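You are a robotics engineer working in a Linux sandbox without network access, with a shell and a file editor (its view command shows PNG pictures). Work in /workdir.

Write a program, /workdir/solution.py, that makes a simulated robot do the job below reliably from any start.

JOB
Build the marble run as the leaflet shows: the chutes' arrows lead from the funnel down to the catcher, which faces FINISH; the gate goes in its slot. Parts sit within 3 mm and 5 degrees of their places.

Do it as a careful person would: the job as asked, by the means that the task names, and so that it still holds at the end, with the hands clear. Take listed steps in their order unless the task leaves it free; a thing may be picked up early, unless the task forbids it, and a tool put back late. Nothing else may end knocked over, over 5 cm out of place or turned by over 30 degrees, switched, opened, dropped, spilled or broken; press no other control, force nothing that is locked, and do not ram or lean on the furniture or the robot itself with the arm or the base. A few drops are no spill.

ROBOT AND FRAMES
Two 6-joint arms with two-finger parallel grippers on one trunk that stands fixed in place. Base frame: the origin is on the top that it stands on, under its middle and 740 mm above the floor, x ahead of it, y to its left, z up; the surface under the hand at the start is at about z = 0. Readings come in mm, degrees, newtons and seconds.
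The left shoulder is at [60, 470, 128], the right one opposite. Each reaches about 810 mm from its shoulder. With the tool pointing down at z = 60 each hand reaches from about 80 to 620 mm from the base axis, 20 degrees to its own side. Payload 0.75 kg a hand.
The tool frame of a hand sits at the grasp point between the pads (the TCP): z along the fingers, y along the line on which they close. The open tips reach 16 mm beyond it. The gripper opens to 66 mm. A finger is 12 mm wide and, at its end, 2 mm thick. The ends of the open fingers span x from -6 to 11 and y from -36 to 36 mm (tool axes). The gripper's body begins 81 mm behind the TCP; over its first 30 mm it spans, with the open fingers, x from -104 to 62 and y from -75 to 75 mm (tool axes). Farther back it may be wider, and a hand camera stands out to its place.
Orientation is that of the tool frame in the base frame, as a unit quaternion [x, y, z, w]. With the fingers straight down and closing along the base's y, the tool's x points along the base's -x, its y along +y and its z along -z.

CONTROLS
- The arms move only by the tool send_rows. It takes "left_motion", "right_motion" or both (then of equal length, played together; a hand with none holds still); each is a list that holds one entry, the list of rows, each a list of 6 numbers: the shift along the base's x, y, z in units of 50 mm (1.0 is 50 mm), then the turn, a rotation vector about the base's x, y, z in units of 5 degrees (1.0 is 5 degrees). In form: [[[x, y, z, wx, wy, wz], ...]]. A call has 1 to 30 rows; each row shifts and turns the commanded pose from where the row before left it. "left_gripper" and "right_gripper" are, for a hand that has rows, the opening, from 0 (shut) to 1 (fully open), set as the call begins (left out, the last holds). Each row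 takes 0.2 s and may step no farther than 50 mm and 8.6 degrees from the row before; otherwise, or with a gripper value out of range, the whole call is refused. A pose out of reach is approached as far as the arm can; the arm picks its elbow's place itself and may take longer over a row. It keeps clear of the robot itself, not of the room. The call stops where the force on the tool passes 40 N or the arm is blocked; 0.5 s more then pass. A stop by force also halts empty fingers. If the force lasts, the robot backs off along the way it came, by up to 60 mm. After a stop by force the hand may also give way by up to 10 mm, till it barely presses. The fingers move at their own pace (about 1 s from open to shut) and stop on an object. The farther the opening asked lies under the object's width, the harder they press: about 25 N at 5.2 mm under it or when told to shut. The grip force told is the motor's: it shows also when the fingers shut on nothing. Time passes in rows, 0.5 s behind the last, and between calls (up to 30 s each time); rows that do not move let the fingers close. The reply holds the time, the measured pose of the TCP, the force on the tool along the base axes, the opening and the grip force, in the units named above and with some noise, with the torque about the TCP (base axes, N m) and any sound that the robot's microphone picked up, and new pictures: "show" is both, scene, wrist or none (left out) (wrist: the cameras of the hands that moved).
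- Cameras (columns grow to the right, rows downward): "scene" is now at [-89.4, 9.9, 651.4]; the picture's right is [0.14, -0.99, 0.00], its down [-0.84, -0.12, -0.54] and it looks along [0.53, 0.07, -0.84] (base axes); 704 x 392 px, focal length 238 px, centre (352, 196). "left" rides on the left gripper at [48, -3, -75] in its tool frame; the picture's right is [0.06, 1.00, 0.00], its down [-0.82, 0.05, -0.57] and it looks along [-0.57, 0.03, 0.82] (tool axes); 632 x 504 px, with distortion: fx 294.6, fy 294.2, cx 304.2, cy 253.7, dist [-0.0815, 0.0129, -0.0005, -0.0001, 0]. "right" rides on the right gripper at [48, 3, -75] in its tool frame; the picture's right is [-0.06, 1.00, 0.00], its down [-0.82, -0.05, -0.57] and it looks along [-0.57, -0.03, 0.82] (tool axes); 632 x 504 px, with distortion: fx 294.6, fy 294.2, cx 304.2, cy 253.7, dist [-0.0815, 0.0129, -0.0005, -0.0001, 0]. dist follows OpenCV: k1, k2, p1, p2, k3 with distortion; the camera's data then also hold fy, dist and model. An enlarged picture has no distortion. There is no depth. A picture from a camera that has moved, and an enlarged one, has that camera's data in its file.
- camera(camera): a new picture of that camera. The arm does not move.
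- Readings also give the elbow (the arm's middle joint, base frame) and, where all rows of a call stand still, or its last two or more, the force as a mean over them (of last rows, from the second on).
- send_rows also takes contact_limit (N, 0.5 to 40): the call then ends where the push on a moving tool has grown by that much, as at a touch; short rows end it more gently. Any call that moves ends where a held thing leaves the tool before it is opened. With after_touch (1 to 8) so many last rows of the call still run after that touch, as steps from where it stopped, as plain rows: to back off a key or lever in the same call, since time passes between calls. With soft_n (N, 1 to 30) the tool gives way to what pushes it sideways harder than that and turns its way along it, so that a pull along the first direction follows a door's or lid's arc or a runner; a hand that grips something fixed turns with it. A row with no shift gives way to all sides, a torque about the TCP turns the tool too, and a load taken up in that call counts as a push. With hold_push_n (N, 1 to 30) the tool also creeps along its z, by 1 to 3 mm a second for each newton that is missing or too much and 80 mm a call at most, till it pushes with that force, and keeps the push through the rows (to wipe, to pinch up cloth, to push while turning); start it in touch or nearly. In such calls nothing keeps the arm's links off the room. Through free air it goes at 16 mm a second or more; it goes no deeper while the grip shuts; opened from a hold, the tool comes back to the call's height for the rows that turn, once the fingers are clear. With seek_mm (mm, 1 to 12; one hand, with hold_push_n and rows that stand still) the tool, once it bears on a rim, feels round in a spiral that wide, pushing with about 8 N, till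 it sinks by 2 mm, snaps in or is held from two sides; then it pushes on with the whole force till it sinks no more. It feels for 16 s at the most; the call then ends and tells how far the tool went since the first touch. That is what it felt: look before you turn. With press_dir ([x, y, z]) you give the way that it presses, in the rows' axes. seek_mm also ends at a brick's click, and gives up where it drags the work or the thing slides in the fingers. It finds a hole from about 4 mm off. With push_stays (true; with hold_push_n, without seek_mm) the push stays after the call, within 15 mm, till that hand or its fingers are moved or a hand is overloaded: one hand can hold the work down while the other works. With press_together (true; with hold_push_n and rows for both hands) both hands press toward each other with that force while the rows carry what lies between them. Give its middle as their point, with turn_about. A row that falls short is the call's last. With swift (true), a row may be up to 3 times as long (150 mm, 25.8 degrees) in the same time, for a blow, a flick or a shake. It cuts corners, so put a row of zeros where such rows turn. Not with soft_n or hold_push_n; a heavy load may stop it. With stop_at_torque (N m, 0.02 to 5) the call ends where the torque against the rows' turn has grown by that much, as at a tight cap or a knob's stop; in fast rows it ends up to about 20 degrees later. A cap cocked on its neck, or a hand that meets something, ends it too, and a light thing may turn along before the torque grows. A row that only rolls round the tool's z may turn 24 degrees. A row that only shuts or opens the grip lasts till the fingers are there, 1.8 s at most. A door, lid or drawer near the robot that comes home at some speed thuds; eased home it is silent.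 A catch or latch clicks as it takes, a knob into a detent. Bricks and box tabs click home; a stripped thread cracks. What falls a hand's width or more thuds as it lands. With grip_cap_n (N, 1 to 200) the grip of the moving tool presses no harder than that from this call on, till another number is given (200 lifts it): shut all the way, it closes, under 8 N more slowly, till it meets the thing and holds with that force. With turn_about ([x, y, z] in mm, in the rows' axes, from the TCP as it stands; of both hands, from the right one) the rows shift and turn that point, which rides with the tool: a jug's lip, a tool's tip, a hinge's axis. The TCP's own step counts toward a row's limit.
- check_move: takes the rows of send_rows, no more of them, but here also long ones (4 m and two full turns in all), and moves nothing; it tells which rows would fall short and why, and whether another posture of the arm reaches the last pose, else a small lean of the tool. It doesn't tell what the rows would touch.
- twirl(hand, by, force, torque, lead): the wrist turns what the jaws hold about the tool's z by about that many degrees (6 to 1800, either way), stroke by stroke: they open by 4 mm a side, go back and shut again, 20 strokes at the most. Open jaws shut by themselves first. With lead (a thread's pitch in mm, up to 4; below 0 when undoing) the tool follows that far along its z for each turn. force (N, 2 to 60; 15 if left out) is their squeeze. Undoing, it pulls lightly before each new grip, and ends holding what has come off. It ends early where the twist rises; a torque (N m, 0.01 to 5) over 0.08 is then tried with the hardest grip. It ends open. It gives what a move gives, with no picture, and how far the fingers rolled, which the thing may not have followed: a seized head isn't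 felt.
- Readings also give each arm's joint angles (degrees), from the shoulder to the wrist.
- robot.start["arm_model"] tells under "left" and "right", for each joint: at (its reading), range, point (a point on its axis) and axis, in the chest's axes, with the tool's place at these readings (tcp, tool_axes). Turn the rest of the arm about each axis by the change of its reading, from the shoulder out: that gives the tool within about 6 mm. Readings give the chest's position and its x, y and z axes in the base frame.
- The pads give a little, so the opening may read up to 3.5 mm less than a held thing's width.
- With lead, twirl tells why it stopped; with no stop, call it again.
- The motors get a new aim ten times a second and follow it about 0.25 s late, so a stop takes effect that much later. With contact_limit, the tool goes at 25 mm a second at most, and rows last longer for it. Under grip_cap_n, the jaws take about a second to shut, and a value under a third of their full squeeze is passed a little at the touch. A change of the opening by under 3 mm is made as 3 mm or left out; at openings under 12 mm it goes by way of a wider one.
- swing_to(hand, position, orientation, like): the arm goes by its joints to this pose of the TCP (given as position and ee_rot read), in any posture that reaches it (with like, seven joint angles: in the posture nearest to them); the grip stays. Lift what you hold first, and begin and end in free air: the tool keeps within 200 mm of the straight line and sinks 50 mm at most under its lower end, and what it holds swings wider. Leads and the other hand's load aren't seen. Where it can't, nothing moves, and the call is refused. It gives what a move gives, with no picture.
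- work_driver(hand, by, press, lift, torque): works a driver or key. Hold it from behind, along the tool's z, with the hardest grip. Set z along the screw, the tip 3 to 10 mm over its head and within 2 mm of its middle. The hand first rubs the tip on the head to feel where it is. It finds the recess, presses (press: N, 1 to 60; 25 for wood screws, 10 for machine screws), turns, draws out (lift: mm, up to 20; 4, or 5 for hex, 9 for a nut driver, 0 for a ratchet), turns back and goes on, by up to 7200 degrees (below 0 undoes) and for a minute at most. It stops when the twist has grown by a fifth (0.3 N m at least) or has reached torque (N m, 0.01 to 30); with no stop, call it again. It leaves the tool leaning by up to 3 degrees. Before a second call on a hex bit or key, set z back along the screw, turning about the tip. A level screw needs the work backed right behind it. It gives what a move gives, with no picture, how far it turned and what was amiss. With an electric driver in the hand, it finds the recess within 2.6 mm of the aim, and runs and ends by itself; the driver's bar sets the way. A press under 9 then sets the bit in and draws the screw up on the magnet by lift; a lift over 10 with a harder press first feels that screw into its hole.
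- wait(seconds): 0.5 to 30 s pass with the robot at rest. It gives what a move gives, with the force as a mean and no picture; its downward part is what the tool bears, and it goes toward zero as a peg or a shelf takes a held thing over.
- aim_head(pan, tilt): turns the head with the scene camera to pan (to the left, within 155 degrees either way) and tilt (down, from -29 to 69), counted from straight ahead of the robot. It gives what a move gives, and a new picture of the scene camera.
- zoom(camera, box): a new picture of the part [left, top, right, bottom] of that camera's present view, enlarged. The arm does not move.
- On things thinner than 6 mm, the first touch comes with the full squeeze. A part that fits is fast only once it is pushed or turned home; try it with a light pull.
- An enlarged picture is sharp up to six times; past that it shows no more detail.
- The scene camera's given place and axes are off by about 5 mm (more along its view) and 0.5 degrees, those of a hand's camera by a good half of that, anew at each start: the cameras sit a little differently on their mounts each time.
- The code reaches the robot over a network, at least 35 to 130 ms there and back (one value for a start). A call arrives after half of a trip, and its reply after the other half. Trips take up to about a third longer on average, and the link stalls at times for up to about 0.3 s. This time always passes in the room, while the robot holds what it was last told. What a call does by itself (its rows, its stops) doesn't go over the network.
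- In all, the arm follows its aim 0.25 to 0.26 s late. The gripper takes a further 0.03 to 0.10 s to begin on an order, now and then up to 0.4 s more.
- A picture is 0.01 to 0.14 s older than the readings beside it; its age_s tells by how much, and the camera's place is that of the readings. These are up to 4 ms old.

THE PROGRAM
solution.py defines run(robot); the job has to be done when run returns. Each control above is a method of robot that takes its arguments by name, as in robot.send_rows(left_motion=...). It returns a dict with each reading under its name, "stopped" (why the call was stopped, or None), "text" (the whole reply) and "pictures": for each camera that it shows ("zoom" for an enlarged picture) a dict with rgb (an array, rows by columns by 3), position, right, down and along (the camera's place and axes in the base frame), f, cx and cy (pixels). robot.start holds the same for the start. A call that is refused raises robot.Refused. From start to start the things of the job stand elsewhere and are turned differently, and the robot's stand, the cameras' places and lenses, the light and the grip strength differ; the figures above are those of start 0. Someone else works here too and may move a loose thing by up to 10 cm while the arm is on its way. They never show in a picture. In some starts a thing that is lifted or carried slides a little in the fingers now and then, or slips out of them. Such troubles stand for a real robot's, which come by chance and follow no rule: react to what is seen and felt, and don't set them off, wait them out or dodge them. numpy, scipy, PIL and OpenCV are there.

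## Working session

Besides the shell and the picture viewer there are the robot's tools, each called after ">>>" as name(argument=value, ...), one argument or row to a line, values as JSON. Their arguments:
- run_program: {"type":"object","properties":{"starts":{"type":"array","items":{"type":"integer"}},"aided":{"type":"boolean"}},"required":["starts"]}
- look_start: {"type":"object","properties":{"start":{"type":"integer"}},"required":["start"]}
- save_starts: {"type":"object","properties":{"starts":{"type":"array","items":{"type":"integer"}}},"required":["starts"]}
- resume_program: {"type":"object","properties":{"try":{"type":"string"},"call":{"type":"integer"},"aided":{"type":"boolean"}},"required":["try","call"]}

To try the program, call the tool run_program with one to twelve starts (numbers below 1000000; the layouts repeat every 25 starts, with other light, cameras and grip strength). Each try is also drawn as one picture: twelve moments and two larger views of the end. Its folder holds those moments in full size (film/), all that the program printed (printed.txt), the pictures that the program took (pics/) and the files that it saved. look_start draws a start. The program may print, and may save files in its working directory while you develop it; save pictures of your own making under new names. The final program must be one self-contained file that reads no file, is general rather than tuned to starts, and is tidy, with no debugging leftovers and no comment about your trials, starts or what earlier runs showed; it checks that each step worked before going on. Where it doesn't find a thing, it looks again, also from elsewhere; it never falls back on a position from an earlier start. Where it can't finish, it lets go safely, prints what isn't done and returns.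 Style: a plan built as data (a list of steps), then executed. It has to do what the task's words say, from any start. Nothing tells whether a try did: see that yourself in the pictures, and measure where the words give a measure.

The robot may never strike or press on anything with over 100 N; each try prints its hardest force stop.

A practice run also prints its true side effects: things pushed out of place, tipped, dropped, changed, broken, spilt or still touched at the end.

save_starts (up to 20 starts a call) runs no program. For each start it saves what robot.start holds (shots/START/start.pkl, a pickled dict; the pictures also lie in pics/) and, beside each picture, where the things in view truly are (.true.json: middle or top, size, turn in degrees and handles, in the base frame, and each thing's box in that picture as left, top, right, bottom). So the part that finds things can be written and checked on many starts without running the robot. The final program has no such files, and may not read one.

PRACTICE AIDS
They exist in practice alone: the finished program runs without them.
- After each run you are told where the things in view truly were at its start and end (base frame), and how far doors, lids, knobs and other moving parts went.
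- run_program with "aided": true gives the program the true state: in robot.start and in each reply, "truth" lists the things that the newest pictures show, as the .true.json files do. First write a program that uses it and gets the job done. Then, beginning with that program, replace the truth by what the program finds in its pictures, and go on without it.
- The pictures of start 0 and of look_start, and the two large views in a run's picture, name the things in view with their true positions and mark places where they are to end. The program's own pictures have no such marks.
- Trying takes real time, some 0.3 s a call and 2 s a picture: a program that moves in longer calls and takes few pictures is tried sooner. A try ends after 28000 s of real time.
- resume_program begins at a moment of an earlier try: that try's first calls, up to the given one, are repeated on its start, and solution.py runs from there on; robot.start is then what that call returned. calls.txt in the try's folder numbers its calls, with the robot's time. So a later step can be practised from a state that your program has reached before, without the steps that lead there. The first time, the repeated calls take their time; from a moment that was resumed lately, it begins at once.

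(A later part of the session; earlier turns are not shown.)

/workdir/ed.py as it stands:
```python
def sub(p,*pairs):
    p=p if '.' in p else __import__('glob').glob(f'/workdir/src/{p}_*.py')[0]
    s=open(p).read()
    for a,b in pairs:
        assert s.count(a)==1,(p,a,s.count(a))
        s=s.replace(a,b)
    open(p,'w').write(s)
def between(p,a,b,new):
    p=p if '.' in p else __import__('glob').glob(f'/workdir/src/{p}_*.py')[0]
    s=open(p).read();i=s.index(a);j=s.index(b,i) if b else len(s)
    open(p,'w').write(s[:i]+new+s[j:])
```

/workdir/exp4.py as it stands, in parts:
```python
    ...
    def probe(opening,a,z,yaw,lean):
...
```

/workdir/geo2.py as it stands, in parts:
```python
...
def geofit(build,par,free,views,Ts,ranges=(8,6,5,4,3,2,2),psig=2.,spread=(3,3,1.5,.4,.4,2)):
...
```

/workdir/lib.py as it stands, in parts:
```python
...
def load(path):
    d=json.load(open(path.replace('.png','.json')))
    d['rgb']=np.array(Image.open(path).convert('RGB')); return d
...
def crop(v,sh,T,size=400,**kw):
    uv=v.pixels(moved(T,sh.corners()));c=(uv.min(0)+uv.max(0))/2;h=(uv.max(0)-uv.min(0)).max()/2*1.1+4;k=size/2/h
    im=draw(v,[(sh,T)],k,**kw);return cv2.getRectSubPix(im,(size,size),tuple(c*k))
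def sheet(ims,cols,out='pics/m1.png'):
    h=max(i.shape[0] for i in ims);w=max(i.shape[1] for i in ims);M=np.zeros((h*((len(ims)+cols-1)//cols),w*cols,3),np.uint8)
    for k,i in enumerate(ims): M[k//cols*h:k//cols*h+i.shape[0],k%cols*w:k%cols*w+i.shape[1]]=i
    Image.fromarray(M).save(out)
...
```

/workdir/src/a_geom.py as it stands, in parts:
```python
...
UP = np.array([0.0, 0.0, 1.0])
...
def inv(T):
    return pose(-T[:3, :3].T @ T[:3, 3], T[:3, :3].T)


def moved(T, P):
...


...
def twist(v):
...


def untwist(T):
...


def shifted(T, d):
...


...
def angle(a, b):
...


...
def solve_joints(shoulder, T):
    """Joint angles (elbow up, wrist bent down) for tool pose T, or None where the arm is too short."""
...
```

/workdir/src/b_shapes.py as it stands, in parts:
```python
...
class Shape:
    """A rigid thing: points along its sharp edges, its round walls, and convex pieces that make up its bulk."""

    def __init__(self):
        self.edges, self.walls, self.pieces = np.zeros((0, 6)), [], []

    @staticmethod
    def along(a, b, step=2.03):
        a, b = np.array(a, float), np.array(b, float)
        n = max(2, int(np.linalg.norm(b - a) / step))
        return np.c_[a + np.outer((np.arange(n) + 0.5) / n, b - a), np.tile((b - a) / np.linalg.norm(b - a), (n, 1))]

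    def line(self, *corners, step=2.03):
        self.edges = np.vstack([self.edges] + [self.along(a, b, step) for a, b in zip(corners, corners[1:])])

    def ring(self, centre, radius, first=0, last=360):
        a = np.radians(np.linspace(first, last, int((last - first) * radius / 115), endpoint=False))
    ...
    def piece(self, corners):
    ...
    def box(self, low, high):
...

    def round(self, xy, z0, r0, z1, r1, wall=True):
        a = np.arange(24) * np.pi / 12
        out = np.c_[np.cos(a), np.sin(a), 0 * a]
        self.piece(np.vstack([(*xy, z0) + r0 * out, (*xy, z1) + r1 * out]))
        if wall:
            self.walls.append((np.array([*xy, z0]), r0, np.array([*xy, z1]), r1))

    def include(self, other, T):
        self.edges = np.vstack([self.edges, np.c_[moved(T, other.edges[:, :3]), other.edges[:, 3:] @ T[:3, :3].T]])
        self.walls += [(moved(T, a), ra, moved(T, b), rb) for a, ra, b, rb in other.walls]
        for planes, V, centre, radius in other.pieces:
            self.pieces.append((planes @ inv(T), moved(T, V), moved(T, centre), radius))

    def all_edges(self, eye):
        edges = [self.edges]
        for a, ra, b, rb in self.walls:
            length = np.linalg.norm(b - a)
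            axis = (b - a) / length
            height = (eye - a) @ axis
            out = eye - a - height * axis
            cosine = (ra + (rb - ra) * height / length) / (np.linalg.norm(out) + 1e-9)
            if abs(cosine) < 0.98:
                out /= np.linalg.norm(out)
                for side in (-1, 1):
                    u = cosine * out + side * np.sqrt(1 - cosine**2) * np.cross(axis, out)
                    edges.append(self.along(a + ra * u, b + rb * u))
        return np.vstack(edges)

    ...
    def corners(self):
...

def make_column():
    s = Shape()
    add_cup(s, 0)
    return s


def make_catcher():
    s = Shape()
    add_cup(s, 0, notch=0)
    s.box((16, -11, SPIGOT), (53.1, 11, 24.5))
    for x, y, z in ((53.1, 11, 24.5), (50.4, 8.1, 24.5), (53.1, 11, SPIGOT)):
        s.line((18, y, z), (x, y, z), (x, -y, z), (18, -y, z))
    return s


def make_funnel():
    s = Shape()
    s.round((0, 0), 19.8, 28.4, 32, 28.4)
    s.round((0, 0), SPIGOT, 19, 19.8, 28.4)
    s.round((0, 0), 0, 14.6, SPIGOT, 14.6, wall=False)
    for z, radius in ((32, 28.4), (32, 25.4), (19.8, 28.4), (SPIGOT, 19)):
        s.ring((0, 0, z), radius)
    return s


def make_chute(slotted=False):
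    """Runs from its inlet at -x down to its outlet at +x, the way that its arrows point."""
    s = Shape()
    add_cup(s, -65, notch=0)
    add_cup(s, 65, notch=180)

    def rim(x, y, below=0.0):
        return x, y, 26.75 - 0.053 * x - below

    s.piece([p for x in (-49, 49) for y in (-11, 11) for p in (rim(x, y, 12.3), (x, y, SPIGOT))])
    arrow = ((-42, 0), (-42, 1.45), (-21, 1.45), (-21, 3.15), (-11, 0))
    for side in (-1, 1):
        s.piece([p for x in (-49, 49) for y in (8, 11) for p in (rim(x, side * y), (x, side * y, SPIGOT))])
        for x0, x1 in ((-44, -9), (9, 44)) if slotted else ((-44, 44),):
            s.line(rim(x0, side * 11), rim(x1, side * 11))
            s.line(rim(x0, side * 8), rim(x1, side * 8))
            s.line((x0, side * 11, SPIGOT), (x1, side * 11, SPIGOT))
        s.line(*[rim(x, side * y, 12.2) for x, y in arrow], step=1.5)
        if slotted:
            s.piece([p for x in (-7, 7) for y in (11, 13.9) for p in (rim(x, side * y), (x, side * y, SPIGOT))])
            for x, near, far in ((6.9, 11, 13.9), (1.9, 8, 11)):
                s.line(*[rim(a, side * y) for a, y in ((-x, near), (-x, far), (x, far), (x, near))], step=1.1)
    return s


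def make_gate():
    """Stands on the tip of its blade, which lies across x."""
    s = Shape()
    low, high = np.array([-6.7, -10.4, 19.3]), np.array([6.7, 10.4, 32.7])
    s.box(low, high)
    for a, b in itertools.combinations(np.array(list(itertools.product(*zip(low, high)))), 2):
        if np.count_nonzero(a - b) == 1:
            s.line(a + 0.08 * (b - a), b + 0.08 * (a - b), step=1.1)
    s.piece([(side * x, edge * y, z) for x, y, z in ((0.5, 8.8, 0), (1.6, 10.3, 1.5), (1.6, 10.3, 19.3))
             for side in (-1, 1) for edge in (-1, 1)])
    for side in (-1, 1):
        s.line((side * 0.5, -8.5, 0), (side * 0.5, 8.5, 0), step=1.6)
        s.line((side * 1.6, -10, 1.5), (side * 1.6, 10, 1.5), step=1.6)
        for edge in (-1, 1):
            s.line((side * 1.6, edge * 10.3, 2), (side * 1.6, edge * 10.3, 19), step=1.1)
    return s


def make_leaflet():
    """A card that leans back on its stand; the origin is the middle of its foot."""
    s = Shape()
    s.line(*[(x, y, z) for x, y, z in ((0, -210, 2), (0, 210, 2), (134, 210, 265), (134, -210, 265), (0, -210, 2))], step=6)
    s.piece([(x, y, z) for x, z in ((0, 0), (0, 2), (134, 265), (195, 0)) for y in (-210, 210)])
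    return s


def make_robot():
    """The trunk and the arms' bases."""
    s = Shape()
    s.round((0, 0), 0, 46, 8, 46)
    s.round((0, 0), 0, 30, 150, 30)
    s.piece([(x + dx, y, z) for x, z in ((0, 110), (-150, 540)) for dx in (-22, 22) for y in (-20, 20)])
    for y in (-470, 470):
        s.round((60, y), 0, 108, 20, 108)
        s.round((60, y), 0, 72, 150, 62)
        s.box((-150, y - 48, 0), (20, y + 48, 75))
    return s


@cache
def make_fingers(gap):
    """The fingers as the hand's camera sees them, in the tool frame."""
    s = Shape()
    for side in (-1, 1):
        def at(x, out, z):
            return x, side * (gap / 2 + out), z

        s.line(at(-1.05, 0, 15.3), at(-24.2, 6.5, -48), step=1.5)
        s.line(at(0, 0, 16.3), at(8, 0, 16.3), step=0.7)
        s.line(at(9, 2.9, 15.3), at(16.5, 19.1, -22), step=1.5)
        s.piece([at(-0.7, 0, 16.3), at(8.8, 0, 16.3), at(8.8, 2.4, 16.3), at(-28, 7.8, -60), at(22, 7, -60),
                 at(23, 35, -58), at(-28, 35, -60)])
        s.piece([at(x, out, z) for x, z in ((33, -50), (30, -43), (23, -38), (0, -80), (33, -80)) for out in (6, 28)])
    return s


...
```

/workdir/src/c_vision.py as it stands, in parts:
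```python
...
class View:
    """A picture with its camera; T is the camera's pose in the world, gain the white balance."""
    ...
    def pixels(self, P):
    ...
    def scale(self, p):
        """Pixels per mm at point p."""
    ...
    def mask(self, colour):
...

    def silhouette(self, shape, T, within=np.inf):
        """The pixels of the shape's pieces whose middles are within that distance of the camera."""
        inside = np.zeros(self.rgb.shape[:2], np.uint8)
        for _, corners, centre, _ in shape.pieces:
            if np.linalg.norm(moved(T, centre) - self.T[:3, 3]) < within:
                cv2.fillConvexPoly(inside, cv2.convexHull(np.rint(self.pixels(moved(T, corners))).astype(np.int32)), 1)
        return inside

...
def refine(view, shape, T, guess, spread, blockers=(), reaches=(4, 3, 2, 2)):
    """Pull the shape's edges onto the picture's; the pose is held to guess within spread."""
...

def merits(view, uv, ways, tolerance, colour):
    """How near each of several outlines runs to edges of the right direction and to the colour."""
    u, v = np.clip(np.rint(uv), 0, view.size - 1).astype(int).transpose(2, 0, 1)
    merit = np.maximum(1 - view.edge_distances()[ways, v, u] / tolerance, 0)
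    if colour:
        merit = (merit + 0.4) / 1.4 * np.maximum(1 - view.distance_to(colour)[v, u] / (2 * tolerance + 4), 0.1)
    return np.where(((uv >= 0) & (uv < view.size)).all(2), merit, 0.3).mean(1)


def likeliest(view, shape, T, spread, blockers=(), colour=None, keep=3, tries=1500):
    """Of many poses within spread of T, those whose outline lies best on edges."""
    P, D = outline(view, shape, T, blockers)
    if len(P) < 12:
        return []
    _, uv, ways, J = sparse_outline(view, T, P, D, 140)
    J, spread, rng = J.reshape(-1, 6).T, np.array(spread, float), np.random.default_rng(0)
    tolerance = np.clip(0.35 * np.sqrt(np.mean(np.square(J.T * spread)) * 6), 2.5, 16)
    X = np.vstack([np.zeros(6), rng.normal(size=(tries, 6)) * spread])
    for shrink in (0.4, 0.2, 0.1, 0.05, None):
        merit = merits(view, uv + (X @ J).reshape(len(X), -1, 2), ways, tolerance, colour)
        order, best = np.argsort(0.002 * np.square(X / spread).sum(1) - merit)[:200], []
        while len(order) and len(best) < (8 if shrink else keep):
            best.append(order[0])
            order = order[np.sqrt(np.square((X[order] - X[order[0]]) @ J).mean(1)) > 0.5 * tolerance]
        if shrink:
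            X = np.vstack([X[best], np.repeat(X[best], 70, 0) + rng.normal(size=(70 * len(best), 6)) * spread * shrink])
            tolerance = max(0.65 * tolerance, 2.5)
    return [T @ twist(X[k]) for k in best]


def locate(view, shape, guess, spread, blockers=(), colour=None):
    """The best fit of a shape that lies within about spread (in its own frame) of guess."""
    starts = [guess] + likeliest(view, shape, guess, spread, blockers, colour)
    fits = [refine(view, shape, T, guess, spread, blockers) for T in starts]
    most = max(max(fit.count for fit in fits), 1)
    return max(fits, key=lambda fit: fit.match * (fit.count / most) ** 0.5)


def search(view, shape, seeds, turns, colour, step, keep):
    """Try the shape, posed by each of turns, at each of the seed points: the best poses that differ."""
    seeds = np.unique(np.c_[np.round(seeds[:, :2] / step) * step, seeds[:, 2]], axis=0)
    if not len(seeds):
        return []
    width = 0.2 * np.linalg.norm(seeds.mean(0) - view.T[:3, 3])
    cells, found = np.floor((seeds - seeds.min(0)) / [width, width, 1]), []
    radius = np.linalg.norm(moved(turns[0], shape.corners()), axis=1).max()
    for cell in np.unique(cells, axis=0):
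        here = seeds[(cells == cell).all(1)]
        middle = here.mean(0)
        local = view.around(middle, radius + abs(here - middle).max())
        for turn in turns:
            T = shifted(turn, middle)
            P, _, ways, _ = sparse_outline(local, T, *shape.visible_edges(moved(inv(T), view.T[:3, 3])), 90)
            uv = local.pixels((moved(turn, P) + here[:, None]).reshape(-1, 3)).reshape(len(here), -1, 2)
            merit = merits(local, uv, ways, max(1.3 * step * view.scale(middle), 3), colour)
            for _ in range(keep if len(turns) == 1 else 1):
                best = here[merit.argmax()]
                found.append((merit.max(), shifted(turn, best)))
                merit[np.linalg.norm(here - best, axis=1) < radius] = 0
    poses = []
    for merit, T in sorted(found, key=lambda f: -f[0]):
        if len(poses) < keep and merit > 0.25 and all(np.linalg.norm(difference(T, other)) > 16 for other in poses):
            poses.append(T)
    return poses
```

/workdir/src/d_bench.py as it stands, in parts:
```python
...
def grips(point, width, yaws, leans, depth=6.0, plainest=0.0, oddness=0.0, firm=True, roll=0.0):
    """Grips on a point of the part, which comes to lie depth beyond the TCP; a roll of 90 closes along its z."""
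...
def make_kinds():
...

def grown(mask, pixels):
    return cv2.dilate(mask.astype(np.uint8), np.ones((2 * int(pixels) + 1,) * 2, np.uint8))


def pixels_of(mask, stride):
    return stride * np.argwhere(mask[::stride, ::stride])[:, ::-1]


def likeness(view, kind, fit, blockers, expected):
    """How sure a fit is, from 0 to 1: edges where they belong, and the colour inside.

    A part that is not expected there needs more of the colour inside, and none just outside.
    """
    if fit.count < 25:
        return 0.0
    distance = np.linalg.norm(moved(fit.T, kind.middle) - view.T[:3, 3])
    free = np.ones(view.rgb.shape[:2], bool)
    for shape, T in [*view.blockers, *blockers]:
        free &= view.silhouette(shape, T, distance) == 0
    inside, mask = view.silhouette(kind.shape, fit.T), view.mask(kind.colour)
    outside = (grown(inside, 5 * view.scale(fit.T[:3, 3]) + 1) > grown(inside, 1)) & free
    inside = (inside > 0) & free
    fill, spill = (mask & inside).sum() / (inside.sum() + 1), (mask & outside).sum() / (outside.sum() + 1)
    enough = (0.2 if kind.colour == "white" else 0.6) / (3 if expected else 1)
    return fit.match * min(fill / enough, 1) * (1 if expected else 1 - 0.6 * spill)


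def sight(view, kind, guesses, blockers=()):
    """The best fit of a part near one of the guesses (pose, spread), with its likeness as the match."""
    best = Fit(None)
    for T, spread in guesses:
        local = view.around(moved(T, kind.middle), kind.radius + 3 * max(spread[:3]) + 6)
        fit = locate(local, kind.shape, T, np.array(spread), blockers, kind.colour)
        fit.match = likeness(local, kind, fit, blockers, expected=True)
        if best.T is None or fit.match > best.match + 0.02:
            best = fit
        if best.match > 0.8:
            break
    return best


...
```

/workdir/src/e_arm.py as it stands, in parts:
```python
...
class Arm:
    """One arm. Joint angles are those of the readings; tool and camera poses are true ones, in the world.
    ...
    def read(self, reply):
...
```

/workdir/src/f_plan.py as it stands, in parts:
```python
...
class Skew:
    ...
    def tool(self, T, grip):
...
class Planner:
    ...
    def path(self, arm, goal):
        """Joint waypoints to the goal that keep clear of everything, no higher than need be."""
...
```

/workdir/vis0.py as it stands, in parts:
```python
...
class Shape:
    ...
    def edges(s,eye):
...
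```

View /workdir/pics/m1.png

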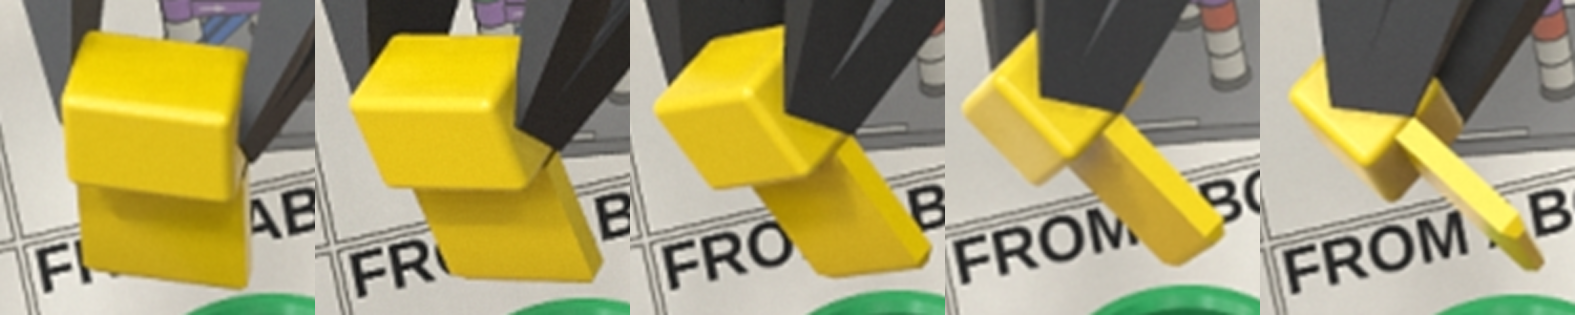

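```bash
cd /workdir; cat > t27.py <<'E'
from lib import *
O=pickle.load(open('runs/020_start107/probe.pkl','rb'))
D=pickle.load(open('runs/016_start107/log.pkl','rb'));A=D['states'][-1]['arms'][1]
def gate(hx=7.,hy=10.5,z0=19.,z1=33.,r=1.3,bt=1.6,bw=10.3,cz=1.6,cx=1.0,cy=1.0):
    s=Shape()
    C=np.array(list(itertools.product((-hx+r,hx-r),(-hy+r,hy-r),(z0+r,z1-r))))
    U=np.array([u for u in itertools.product((-1,0,1),repeat=3) if any(u)],float);U/=np.linalg.norm(U,axis=1,keepdims=True)
    s.piece((C[:,None]+r*U).reshape(-1,3))
    for a,b in itertools.combinations(C,2):
        if np.count_nonzero(a-b)==1: s.walls.append((a,r,b,r))
    s.piece([(side*x,edge*y,z) for x,y,z in ((bt-cx,bw-cy,0),(bt,bw,cz),(bt,bw,z0)) for side in (-1,1) for edge in (-1,1)])
    for side in (-1,1):
        s.line((side*(bt-cx),-bw+cy,0),(side*(bt-cx),bw-cy,0),step=1.6)
        s.line((side*bt,-bw,cz),(side*bt,bw,cz),step=1.6)
        for edge in (-1,1): s.line((side*bt,edge*bw,cz),(side*bt,edge*bw,z0),step=1.1)
    return s
arm=Arm.__new__(Arm);arm.__dict__.update(A)
grip=[g for g in make_kinds()['gate'].grips if g.firm and g.width==21 and abs(angle(-g.T[:3,2],UP)-55)<1][0]
hold=twist([1.8,0,.3,0,0,0])@inv(grip.T)
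items=[]
for o in O:
    if o[0]=='scene':
        v=View(o[1]);bl=[(make_fingers(22),tool)];T=tool@hold
        m=v.mask('yellow').astype(np.uint8);n,l,st,c=cv2.connectedComponentsWithStats(m);k=1+st[1:,4].argmax()
        d=c[k]-v.pixels(moved(T,[[0,0,20]]))[0];sh=(v.T[:3,0]*d[0]+v.T[:3,1]*d[1])/v.scale(T[:3,3]);v.T=shifted(v.T,-sh)
        v.blockers=bl;items.append([v,T,'s'])
    else:
        arm.q=solve_joints(arm.shoulder,o[3]);tool=arm.tool;v=View(o[2]);v.T=tool@arm.lens;v.blockers=[(make_fingers(22),tool)]
        items.append([v,tool@hold,'w'])
import inspect
par={k:p.default for k,p in inspect.signature(gate).parameters.items()}
S=gate(**par)
for it in items:
    v,T,k=it
    it[1]=refine(v,S,T,T,np.array([1,.5,1,1,2,1]) if k=='w' else np.array([2,2,2,2,2,2]),reaches=(14,10,8,6,4,3)).T;print(k,untwist(inv(T)@it[1]))
sheet([crop(v,S,T,390) for v,T,k in items[:8]],4)
pickle.dump(None,open('/tmp/x','wb'))
E
python3 t27.py; grep -n "def geofit" -A28 geo2.py | cut -c1-220
```

```text
w [ 0.12  0.19  0.21  0.49 -0.25 -0.23]
w [ 0.28  0.17  0.53  0.34 -0.02 -0.14]
s [ 0.17 -0.26 -0.01  0.82 -0.13  0.67]
w [ 0.22  0.17  0.37  0.36 -0.14 -0.23]
s [ 1.19  0.3  -0.2   0.19  1.04  0.33]
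w [ 0.09  0.22  0.07  0.51 -0.31 -0.26]
s [1.4  0.7  0.59 0.7  0.79 0.24]
w [ 0.03  0.22  0.06  0.49  0.01 -0.3 ]
s [ 0.52 -0.17 -1.17  0.62  0.43 -0.13]
w [ 0.04  0.2  -0.04  0.52 -0.43 -0.2 ]
s [ 0.72 -0.12  1.77 -0.09  0.86  0.08]
6:def geofit(build,par,free,views,Ts,ranges=(8,6,5,4,3,2,2),psig=2.,spread=(3,3,1.5,.4,.4,2)):
7-    par=dict(par);T0=list(Ts);Ts=list(Ts);nv=len(views)
8-    for L in ranges:
9-        S=build(**par);Sp=[build(**{**par,k:par[k]+1e-4}) for k in free];rows=[]
10-        for g,(v,T) in enumerate(zip(views,Ts)):
11-            eye=moved(inv(T),v.T[:3,3]);E=S.all_edges(eye);ok=~S.hides(E[:,:3],eye,-.25)&v.sees(moved(T,E[:,:3]))
12-            if ok.sum()<5: continue
13-            uv,n,J6=linearised(v,T,E[ok,:3],E[ok,3:]);off,m=v.nearest_edges(uv,n,L);J=np.zeros((len(uv),6*nv+len(free)))
14-            J[:,6*g:6*g+6]=np.einsum('nij,ni->nj',J6,n)
15-            for i,s2 in enumerate(Sp):
16-                E2=s2.all_edges(eye)
17-                if len(E2)==len(E): J[:,6*nv+i]=((v.pixels(moved(T,E2[ok,:3]))-uv)*n).sum(1)/1e-4
18-            rows.append((J,off,m))
19-        J,off,m=(np.concatenate([r[i] for r in rows]) for i in range(3))
20-        w0=.5*np.clip((m-1.5)/5,0,1);dx=np.zeros(J.shape[1]);pr=np.r_[np.tile(1/np.square(spread),nv),[1/psig**2]*len(free)]
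21-        away=np.concatenate([untwist(inv(a)@b) for a,b in zip(T0,Ts)]+[np.zeros(len(free))])
22-        for c in np.geomspace(.7*L,max(.8,L/4),5):
23-            w=w0/(1+((off-J@dx)/c)**2)**2;dx=np.linalg.solve((J.T*w)@J+np.diag(pr),(J.T*w)@off-pr*away)
24-        Ts=[T@twist(dx[6*g:6*g+6]) for g,T in enumerate(Ts)]
25-        for i,k in enumerate(free): par[k]+=dx[6*nv+i]
26-    print({k:round(float(par[k]),2) for k in free},'good',[round(float(((abs(o-Jv@dx)<1.2)&(mm>2)).mean()),2) for Jv,o,mm in rows])
27-    return par,Ts
28-def column(zb=8,ri=16.3,ro=19,rs=15):
29-    s=Shape();s.round((0,0),zb,ro,40,ro);s.round((0,0),1.5,rs,zb,rs);s.ring((0,0,40),ro);s.ring((0,0,40),ri);s.ring((0,0,zb),ro);return s
30-def funnel(ro=28.5,ri=25.5,z1=21,z0=8,r0=19,rs=15,rh=10):
31-    s=Shape();s.round((0,0),z1,ro,32,ro);s.round((0,0),z0,r0,z1,ro);s.round((0,0),1.5,rs,z0,rs);s.ring((0,0,32),ro);s.ring((0,0,32),ri);s.ring((0,0,z1),ro);s.ring((0,0,z0),r0);return s
32-def chute(ri=16.3,zb=8,hw=10.5,hi=8,h0=28,h1=21,b0=13,b1=7,ro=19,sx=0,sw=2,bx=6,bw=13,rs=15,green=True,a0=-37,a1=-21,a2=-11,aw=1.4,ah=3.6,fl=2.5):
33-    s=Shape()
34-    for sg in (-1,1):
```

View /workdir/pics/m1.png

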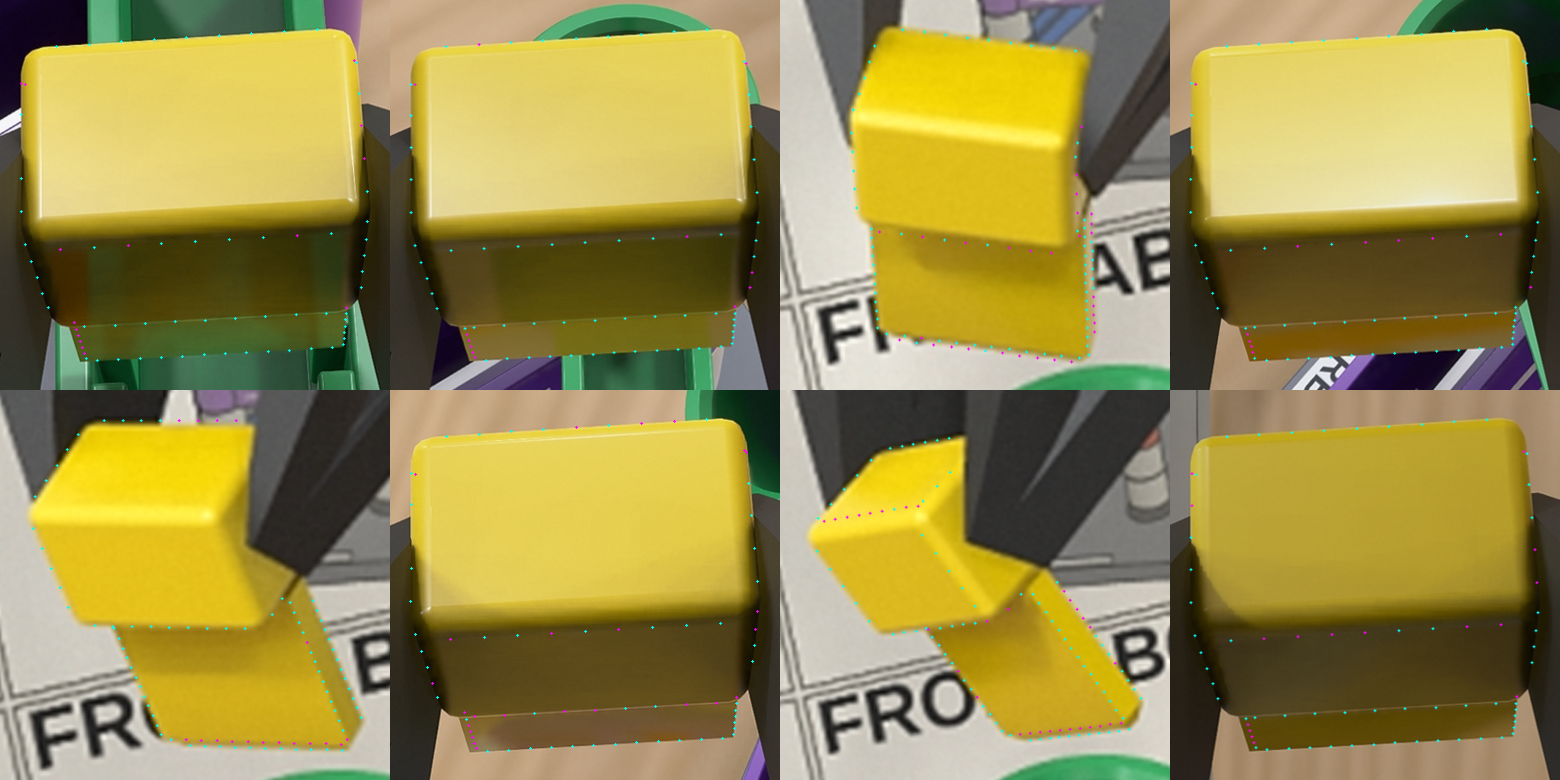

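```bash
cd /workdir; sed -n '/^\[ 7[0-9]/p;/^\[ 8[0-8]/p' runs/016_start118/log.txt | grep -v "fit " | cut -c1-160; echo; cat runs/016_start1{04,07,18}/log.txt runs/014*/log.txt | grep -E "MOVE|pressed|home|HOME" | python3 -c "
import sys,re
for l in sys.stdin:
    if 'MOVE' in l: m=re.search(r'MOVE (\w+).*-> (\w+).* (left|right).*lean (\S+)',l);print('\n',*m.groups(),end=': ')
    elif 'pressed' in l: print(re.sub(' +',' ',l.split('pressed')[1].strip()),end=' ')
    else: print('NOT' if 'NOT' in l else 'ok',end=' ')
" | grep -v STAGE | awk 'length>62'
```

```text
[ 73  214s]    taken gap 36.5 hold [-0.9  0.  -0.9  0.  -0.   0. ]
[ 77  224s]    lined up [ 0.8  0.7 13.1  0.1 -0.1 -0. ] hold [-0.7  0.  -0.7  0.1  0.1 -0. ] place-belief [-0.4  0.2 -0.2]
[ 78  226s]    pressed [ 0.4 -0.6  9.7] F [-1.1  3.9 17.8]
[ 80  229s]    pressed [ 1.1 -1.6 19.5] F [-10.1  12.   17. ]
[ 82  232s]   NOT HOME [ 1.8 -0.3 16.2 -0.  -0.6  0.1]
[ 82  232s]    lined up [ 1.6 -0.5 16.  -0.1 -0.4  0.1] hold [-0.3 -0.  -1.5 -0.   0.2  0. ] place-belief [ 0.4 -0.6 -0.1]
[ 83  234s]    pressed [-0.2  0.5 10.8] F [-2.2  0.  15.2]
[ 85  237s]    pressed [-0.2 -0.4 13.9] F [-6.8  7.5 11.7]
[ 86  238s]    home [ 0.4  0.1 -0.  -0.  -0.2 -0.3]
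[ 88  242s]    seated [ 0.2  0.1 -0.2 -0.2 -0.2 -0. ] 0.90
[ 88  242s] MOVE blue(257,302,19) -> CA1 left cost 0.3 (0.3,0.0) lean 0,0 plan 0s

 catcher A0 right 0,0: [0.1 0.3 4.4] F [-2.6 -2.3 14.6] [0.2 0.4 2.8] F [-1.3 0. 13.3] 
 column C0 left 50,50: [ 4.1 -0.8 12.8] F [-5.6 9. 6.9] NOT [ 1.1 -2. 11.5] F [-1.3 3.9 10.7] NOT [ 1.5 -1.6 5.1] F [ 1.8 -2.7 4.9] ok 
 column C0 left 10,10: [ 0.4 -0.6 9.7] F [-1.1 3.9 17.8] [ 1.1 -1.6 19.5] F [-10.1 12. 17. ] NOT [-0.2 0.5 10.8] F [-2.2 0. 15.2] [-0.2 -0.4 13.9] F [-6.8 7.5 11.7] ok 
 gate CA4 left 40,50: [ 1. -2.1 13.9] F [-1.5 -2.1 16.8] NOT [ 2.7 -1.9 7.9] F [ 1.7 -3.5 15.2] NOT [ 0.6 -0.4 0.3] F [0.4 0.2 2.8] ok 
 column C0 left 10,10: [ 0.1 -0.6 10.6] F [ 1. 1.3 14.9] [ 0.1 -0.4 17. ] F [-3. 3.7 17.3] NOT [-0.5 0.3 4.3] F [ 1.6 -1.2 17.5] ok 
```

```bash
cd /workdir; cat > /tmp/e.py <<'E'
import sys; sys.path.insert(0,'/workdir')
from ed import *
sub('b',
('''    """A rigid thing: points along its sharp edges, its round walls, and convex pieces that make up its bulk."""

    def __init__(self):
        self.edges, self.walls, self.pieces = np.zeros((0, 6)), [], []
''','''    """A rigid thing: points along its sharp edges, its round walls, and convex pieces that make up its bulk.

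    A wall has the ends of its axis, the radii there, and the side that it faces (zero where it goes all round).
    """

    def __init__(self, colour=None):
        self.edges, self.walls, self.pieces, self.colour = np.zeros((0, 6)), [], [], colour
'''),
('''    def round(self, xy''','''    def rounded_box(self, low, high, radius):
        core = np.array(list(itertools.product(*zip(np.add(low, radius), np.subtract(high, radius)))))
        ways = np.array([way for way in itertools.product((-1, 0, 1), repeat=3) if any(way)])
        self.piece((core[:, None] + radius * ways / np.linalg.norm(ways, axis=1, keepdims=True)).reshape(-1, 3))
        for a, b in itertools.combinations(core, 2):
            if np.count_nonzero(a - b) == 1:
                facing = np.sign(a - core.mean(0)) * (a == b) / np.sqrt(2)
                self.walls.append((a, b, radius, radius, facing))

    def round(self, xy'''),
('self.walls.append((np.array([*xy, z0]), r0, np.array([*xy, z1]), r1))','self.walls.append((np.array([*xy, z0]), np.array([*xy, z1]), r0, r1, np.zeros(3)))'),
('''        self.walls += [(moved(T, a), ra, moved(T, b), rb) for a, ra, b, rb in other.walls]''','''        self.walls += [(moved(T, a), moved(T, b), ra, rb, T[:3, :3] @ facing) for a, b, ra, rb, facing in other.walls]'''),
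('for a, ra, b, rb in self.walls:','for a, b, ra, rb, facing in self.walls:'),
('''                    edges.append(self.along(a + ra * u, b + rb * u))
''','''                    if u @ facing >= 0.7 * (facing @ facing):
                        edges.append(self.along(a + ra * u, b + rb * u, 1.0 if facing.any() else 2.03))
'''),
('''def make_column():
    s = Shape()''','''def make_column():
    s = Shape("white")'''),
('''def make_catcher():
    s = Shape()''','''def make_catcher():
    s = Shape("teal")'''),
('''def make_funnel():
    s = Shape()''','''def make_funnel():
    s = Shape("yellow")'''),
('''def make_chute(slotted=False):
    """Runs from its inlet at -x down to its outlet at +x, the way that its arrows point."""
    s = Shape()''','''def make_chute(colour, slotted):
    """Runs from its inlet at -x down to its outlet at +x, the way that its arrows point."""
    s = Shape(colour)'''))
between('b','def make_gate','def make_leaflet','''def make_gate():
    """Stands on the tip of its blade, which lies across x."""
    s = Shape("yellow")
    s.rounded_box((-7, -10.5, 19), (7, 10.5, 33), 1.3)
    s.piece([(side * x, edge * y, z) for x, y, z in ((0.6, 9.3, 0), (1.6, 10.3, 1.6), (1.6, 10.3, 19))
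             for side in (-1, 1) for edge in (-1, 1)])
    for side in (-1, 1):
        s.line((side * 0.6, -9.3, 0), (side * 0.6, 9.3, 0), step=1.6)
        s.line((side * 1.6, -10.3, 1.6), (side * 1.6, 10.3, 1.6), step=1.1)
        for edge in (-1, 1):
            s.line((side * 1.6, edge * 10.3, 1.6), (side * 1.6, edge * 10.3, 19), step=1.1)
    return s


''')
E
python3 /tmp/e.py; cat > t28.py <<'E'
exec(open('t27.py').read().split('def gate')[0])
src=open('t27.py').read()
def gate(hx=7.,hy=10.5,z0=19.,z1=33.,r=1.3,bt=1.6,bw=10.3,cz=1.6,cx=1.0,cy=1.0):
    s=Shape();s.rounded_box((-hx,-hy,z0),(hx,hy,z1),r)
    s.piece([(side*x,edge*y,z) for x,y,z in ((bt-cx,bw-cy,0),(bt,bw,cz),(bt,bw,z0)) for side in (-1,1) for edge in (-1,1)])
    for side in (-1,1):
        s.line((side*(bt-cx),-bw+cy,0),(side*(bt-cx),bw-cy,0),step=1.6)
        s.line((side*bt,-bw,cz),(side*bt,bw,cz),step=1.6)
        for edge in (-1,1): s.line((side*bt,edge*bw,cz),(side*bt,edge*bw,z0),step=1.1)
    return s
exec(src[src.index('arm=Arm.__new__'):src.index('sheet(')].replace("grip=[g for g in make_kinds()['gate'].grips if g.firm and g.width==21 and abs(angle(-g.T[:3,2],UP)-55)<1][0]","grip=grips((0,0,26),21,[0],[-55],depth=13.5)[0]"))
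g=open('geo2.py').read();exec(g[g.index('def geofit'):g.index('def column')])
par,Ts=geofit(gate,par,['hx','z0','z1','r','bt','bw','cz','cx'],[i[0] for i in items],[i[1] for i in items],ranges=(5,4,3,3,2,2),psig=.3,spread=(2,2,2,2,2,2))
E
python3 t28.py | tail -1
```

```text
{'hx': 7.06, 'z0': 18.67, 'z1': 32.77, 'r': 1.87, 'bt': 1.57, 'bw': 10.53, 'cz': 0.79, 'cx': 0.86} good [0.94, 0.95, 0.86, 0.94, 0.98, 0.94, 0.95, 0.97, 0.57, 0.96, 0.79]
```

```bash
cd /workdir; cat > /tmp/e.py <<'E'
import sys; sys.path.insert(0,'/workdir')
from ed import *
between('b','    s.rounded_box((-7','def make_leaflet','''    s.rounded_box((-7, -10.5, 18.8), (7, 10.5, 32.8), 1.8)
    s.piece([(side * x, edge * y, z) for x, y, z in ((0.7, 9.6, 0), (1.6, 10.5, 0.9), (1.6, 10.5, 19))
             for side in (-1, 1) for edge in (-1, 1)])
    for side in (-1, 1):
        s.line((side * 0.7, -9.6, 0), (side * 0.7, 9.6, 0), step=1.6)
        s.line((side * 1.6, -10.5, 0.9), (side * 1.6, 10.5, 0.9), step=1.1)
        for edge in (-1, 1):
            s.line((side * 1.6, edge * 10.5, 0.9), (side * 1.6, edge * 10.5, 18.8), step=1.1)
    return s


''')
sub('b',('''    s.round((0, 0), 0, 46, 8, 46)
''','''    s.round((0, 0), 0, 46, 8, 46)
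'''),('''@cache
def make_fingers''','''def make_keep_out():
    """Where the robot does not let a hand go."""
    s = Shape()
    s.round((0, 0), 0, 58, 50, 58)
    for y in (-470, 470):
        s.round((60, y), -20, 116, 93, 116)
        s.box((-170, y - 65, -20), (60, y + 65, 100))
    return s


@cache
def make_fingers'''))
sub('c',
('''    def silhouette(self, shape, T, within=np.inf):
        """The pixels of the shape's pieces whose middles are within that distance of the camera."""
''','''    def silhouette(self, shape, T, within=np.inf):
        """The pixels of those of the shape's pieces whose middles are within that distance of the camera."""
'''),
('def likeliest(view, shape, T, spread, blockers=(), colour=None, keep=3, tries=1500):','def likeliest(view, shape, T, spread, blockers, keep=3, tries=1500):'),
('ways, tolerance, colour)\n        order','ways, tolerance, shape.colour)\n        order'),
('def search(view, shape, seeds, turns, colour, step, keep):','def search(view, shape, seeds, turns, step, keep):'),
('3), colour)\n            for _','3), shape.colour)\n            for _'))
between('c','def locate','def search','''def grown(mask, pixels):
    return cv2.dilate(mask.astype(np.uint8), np.ones((2 * int(pixels) + 1,) * 2, np.uint8)) > 0


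def colouring(view, shape, T, blockers):
    """The shares of the shape's silhouette, and of a band round it, that have its colour."""
    distance, scale = np.linalg.norm(moved(T, shape.corners().mean(0)) - view.T[:3, 3]), view.scale(T[:3, 3])
    covered = alike = np.zeros(view.rgb.shape[:2], bool)
    for other, place in [*view.blockers, *blockers]:
        covered = covered | grown(view.silhouette(other, place, distance), 1)
        if other.colour in (shape.colour, "black"):
            alike = alike | grown(view.silhouette(other, place), 2)
    silhouette, mask = view.silhouette(shape, T), view.mask(shape.colour)
    inside = (silhouette > 0) & ~covered
    band = grown(silhouette, 4 * scale + 2) & ~grown(silhouette, 0.3 * scale + 1) & ~covered & ~alike
    return (mask & inside).sum() / (inside.sum() + 1), (mask & band).sum() / (band.sum() + 1)


def likeness(view, shape, fit, blockers, expected):
    """How sure a fit is, from 0 to 1: edges where they belong, its colour inside and not just outside.

    White and grey are everywhere, so they count for less; what is not expected there needs more of its colour.
    """
    if shape.colour is None:
        return fit.match
    if fit.count < 25:
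        return 0.0
    fill, spill = colouring(view, shape, fit.T, blockers)
    enough, fine = (0.2, 0.0 if expected else 0.6) if shape.colour == "white" else (0.6, 1.5)
    return fit.match * min(fill / enough * (3 if expected else 1), 1) * max(1 - fine * spill, 0)


def locate(view, shape, guess, spread, blockers=(), expected=True):
    """The best fit of a shape that lies within about spread (in its own frame) of guess."""
    starts = [guess] + likeliest(view, shape, guess, spread, blockers)
    fits = [refine(view, shape, T, guess, spread, blockers) for T in starts]
    for fit in fits:
        fit.match = likeness(view, shape, fit, blockers, expected)
    most = max(max(fit.count for fit in fits), 1)
    return max(fits, key=lambda fit: fit.match * (fit.count / most) ** 0.5)


''')
sub('b',('''    """The fingers as the hand's camera sees them, in the tool frame."""
    s = Shape()''','''    """The fingers as the hand's camera sees them, in the tool frame."""
    s = Shape("black")'''))
E
python3 /tmp/e.py; grep -n "colour" src/[d-g]*.py | cut -c1-170
```

```text
src/d_bench.py:28:    colour: str
src/d_bench.py:88:    for colour in ("blue", "red", "purple", "green"):
src/d_bench.py:89:        slotted = colour == "green"
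src/d_bench.py:90:        kinds.append(Kind(colour + " chute", make_chute(slotted), colour, [upright, *on_a_side(), over], same,
src/d_bench.py:128:    """How sure a fit is, from 0 to 1: edges where they belong, and the colour inside.
src/d_bench.py:130:    A part that is not expected there needs more of the colour inside, and none just outside.
src/d_bench.py:138:    inside, mask = view.silhouette(kind.shape, fit.T), view.mask(kind.colour)
src/d_bench.py:142:    enough = (0.2 if kind.colour == "white" else 0.6) / (3 if expected else 1)
src/d_bench.py:151:        fit = locate(local, kind.shape, T, np.array(spread), blockers, kind.colour)
src/d_bench.py:249:        mask = cv2.morphologyEx(view.mask(kind.colour).astype(np.uint8), cv2.MORPH_OPEN, np.ones((2, 2), np.uint8))
src/d_bench.py:250:        uv = pixels_of(grown(mask, scale * (10 if kind.colour == "white" else 2)), max(int(2 * scale), 1))
src/d_bench.py:258:        return search(view, kind.shape, seeds[view.sees(seeds, known)] - lift, turns, kind.colour,
src/d_bench.py:273:                    fit = locate(local, kind.shape, T, spread, known, kind.colour)
```

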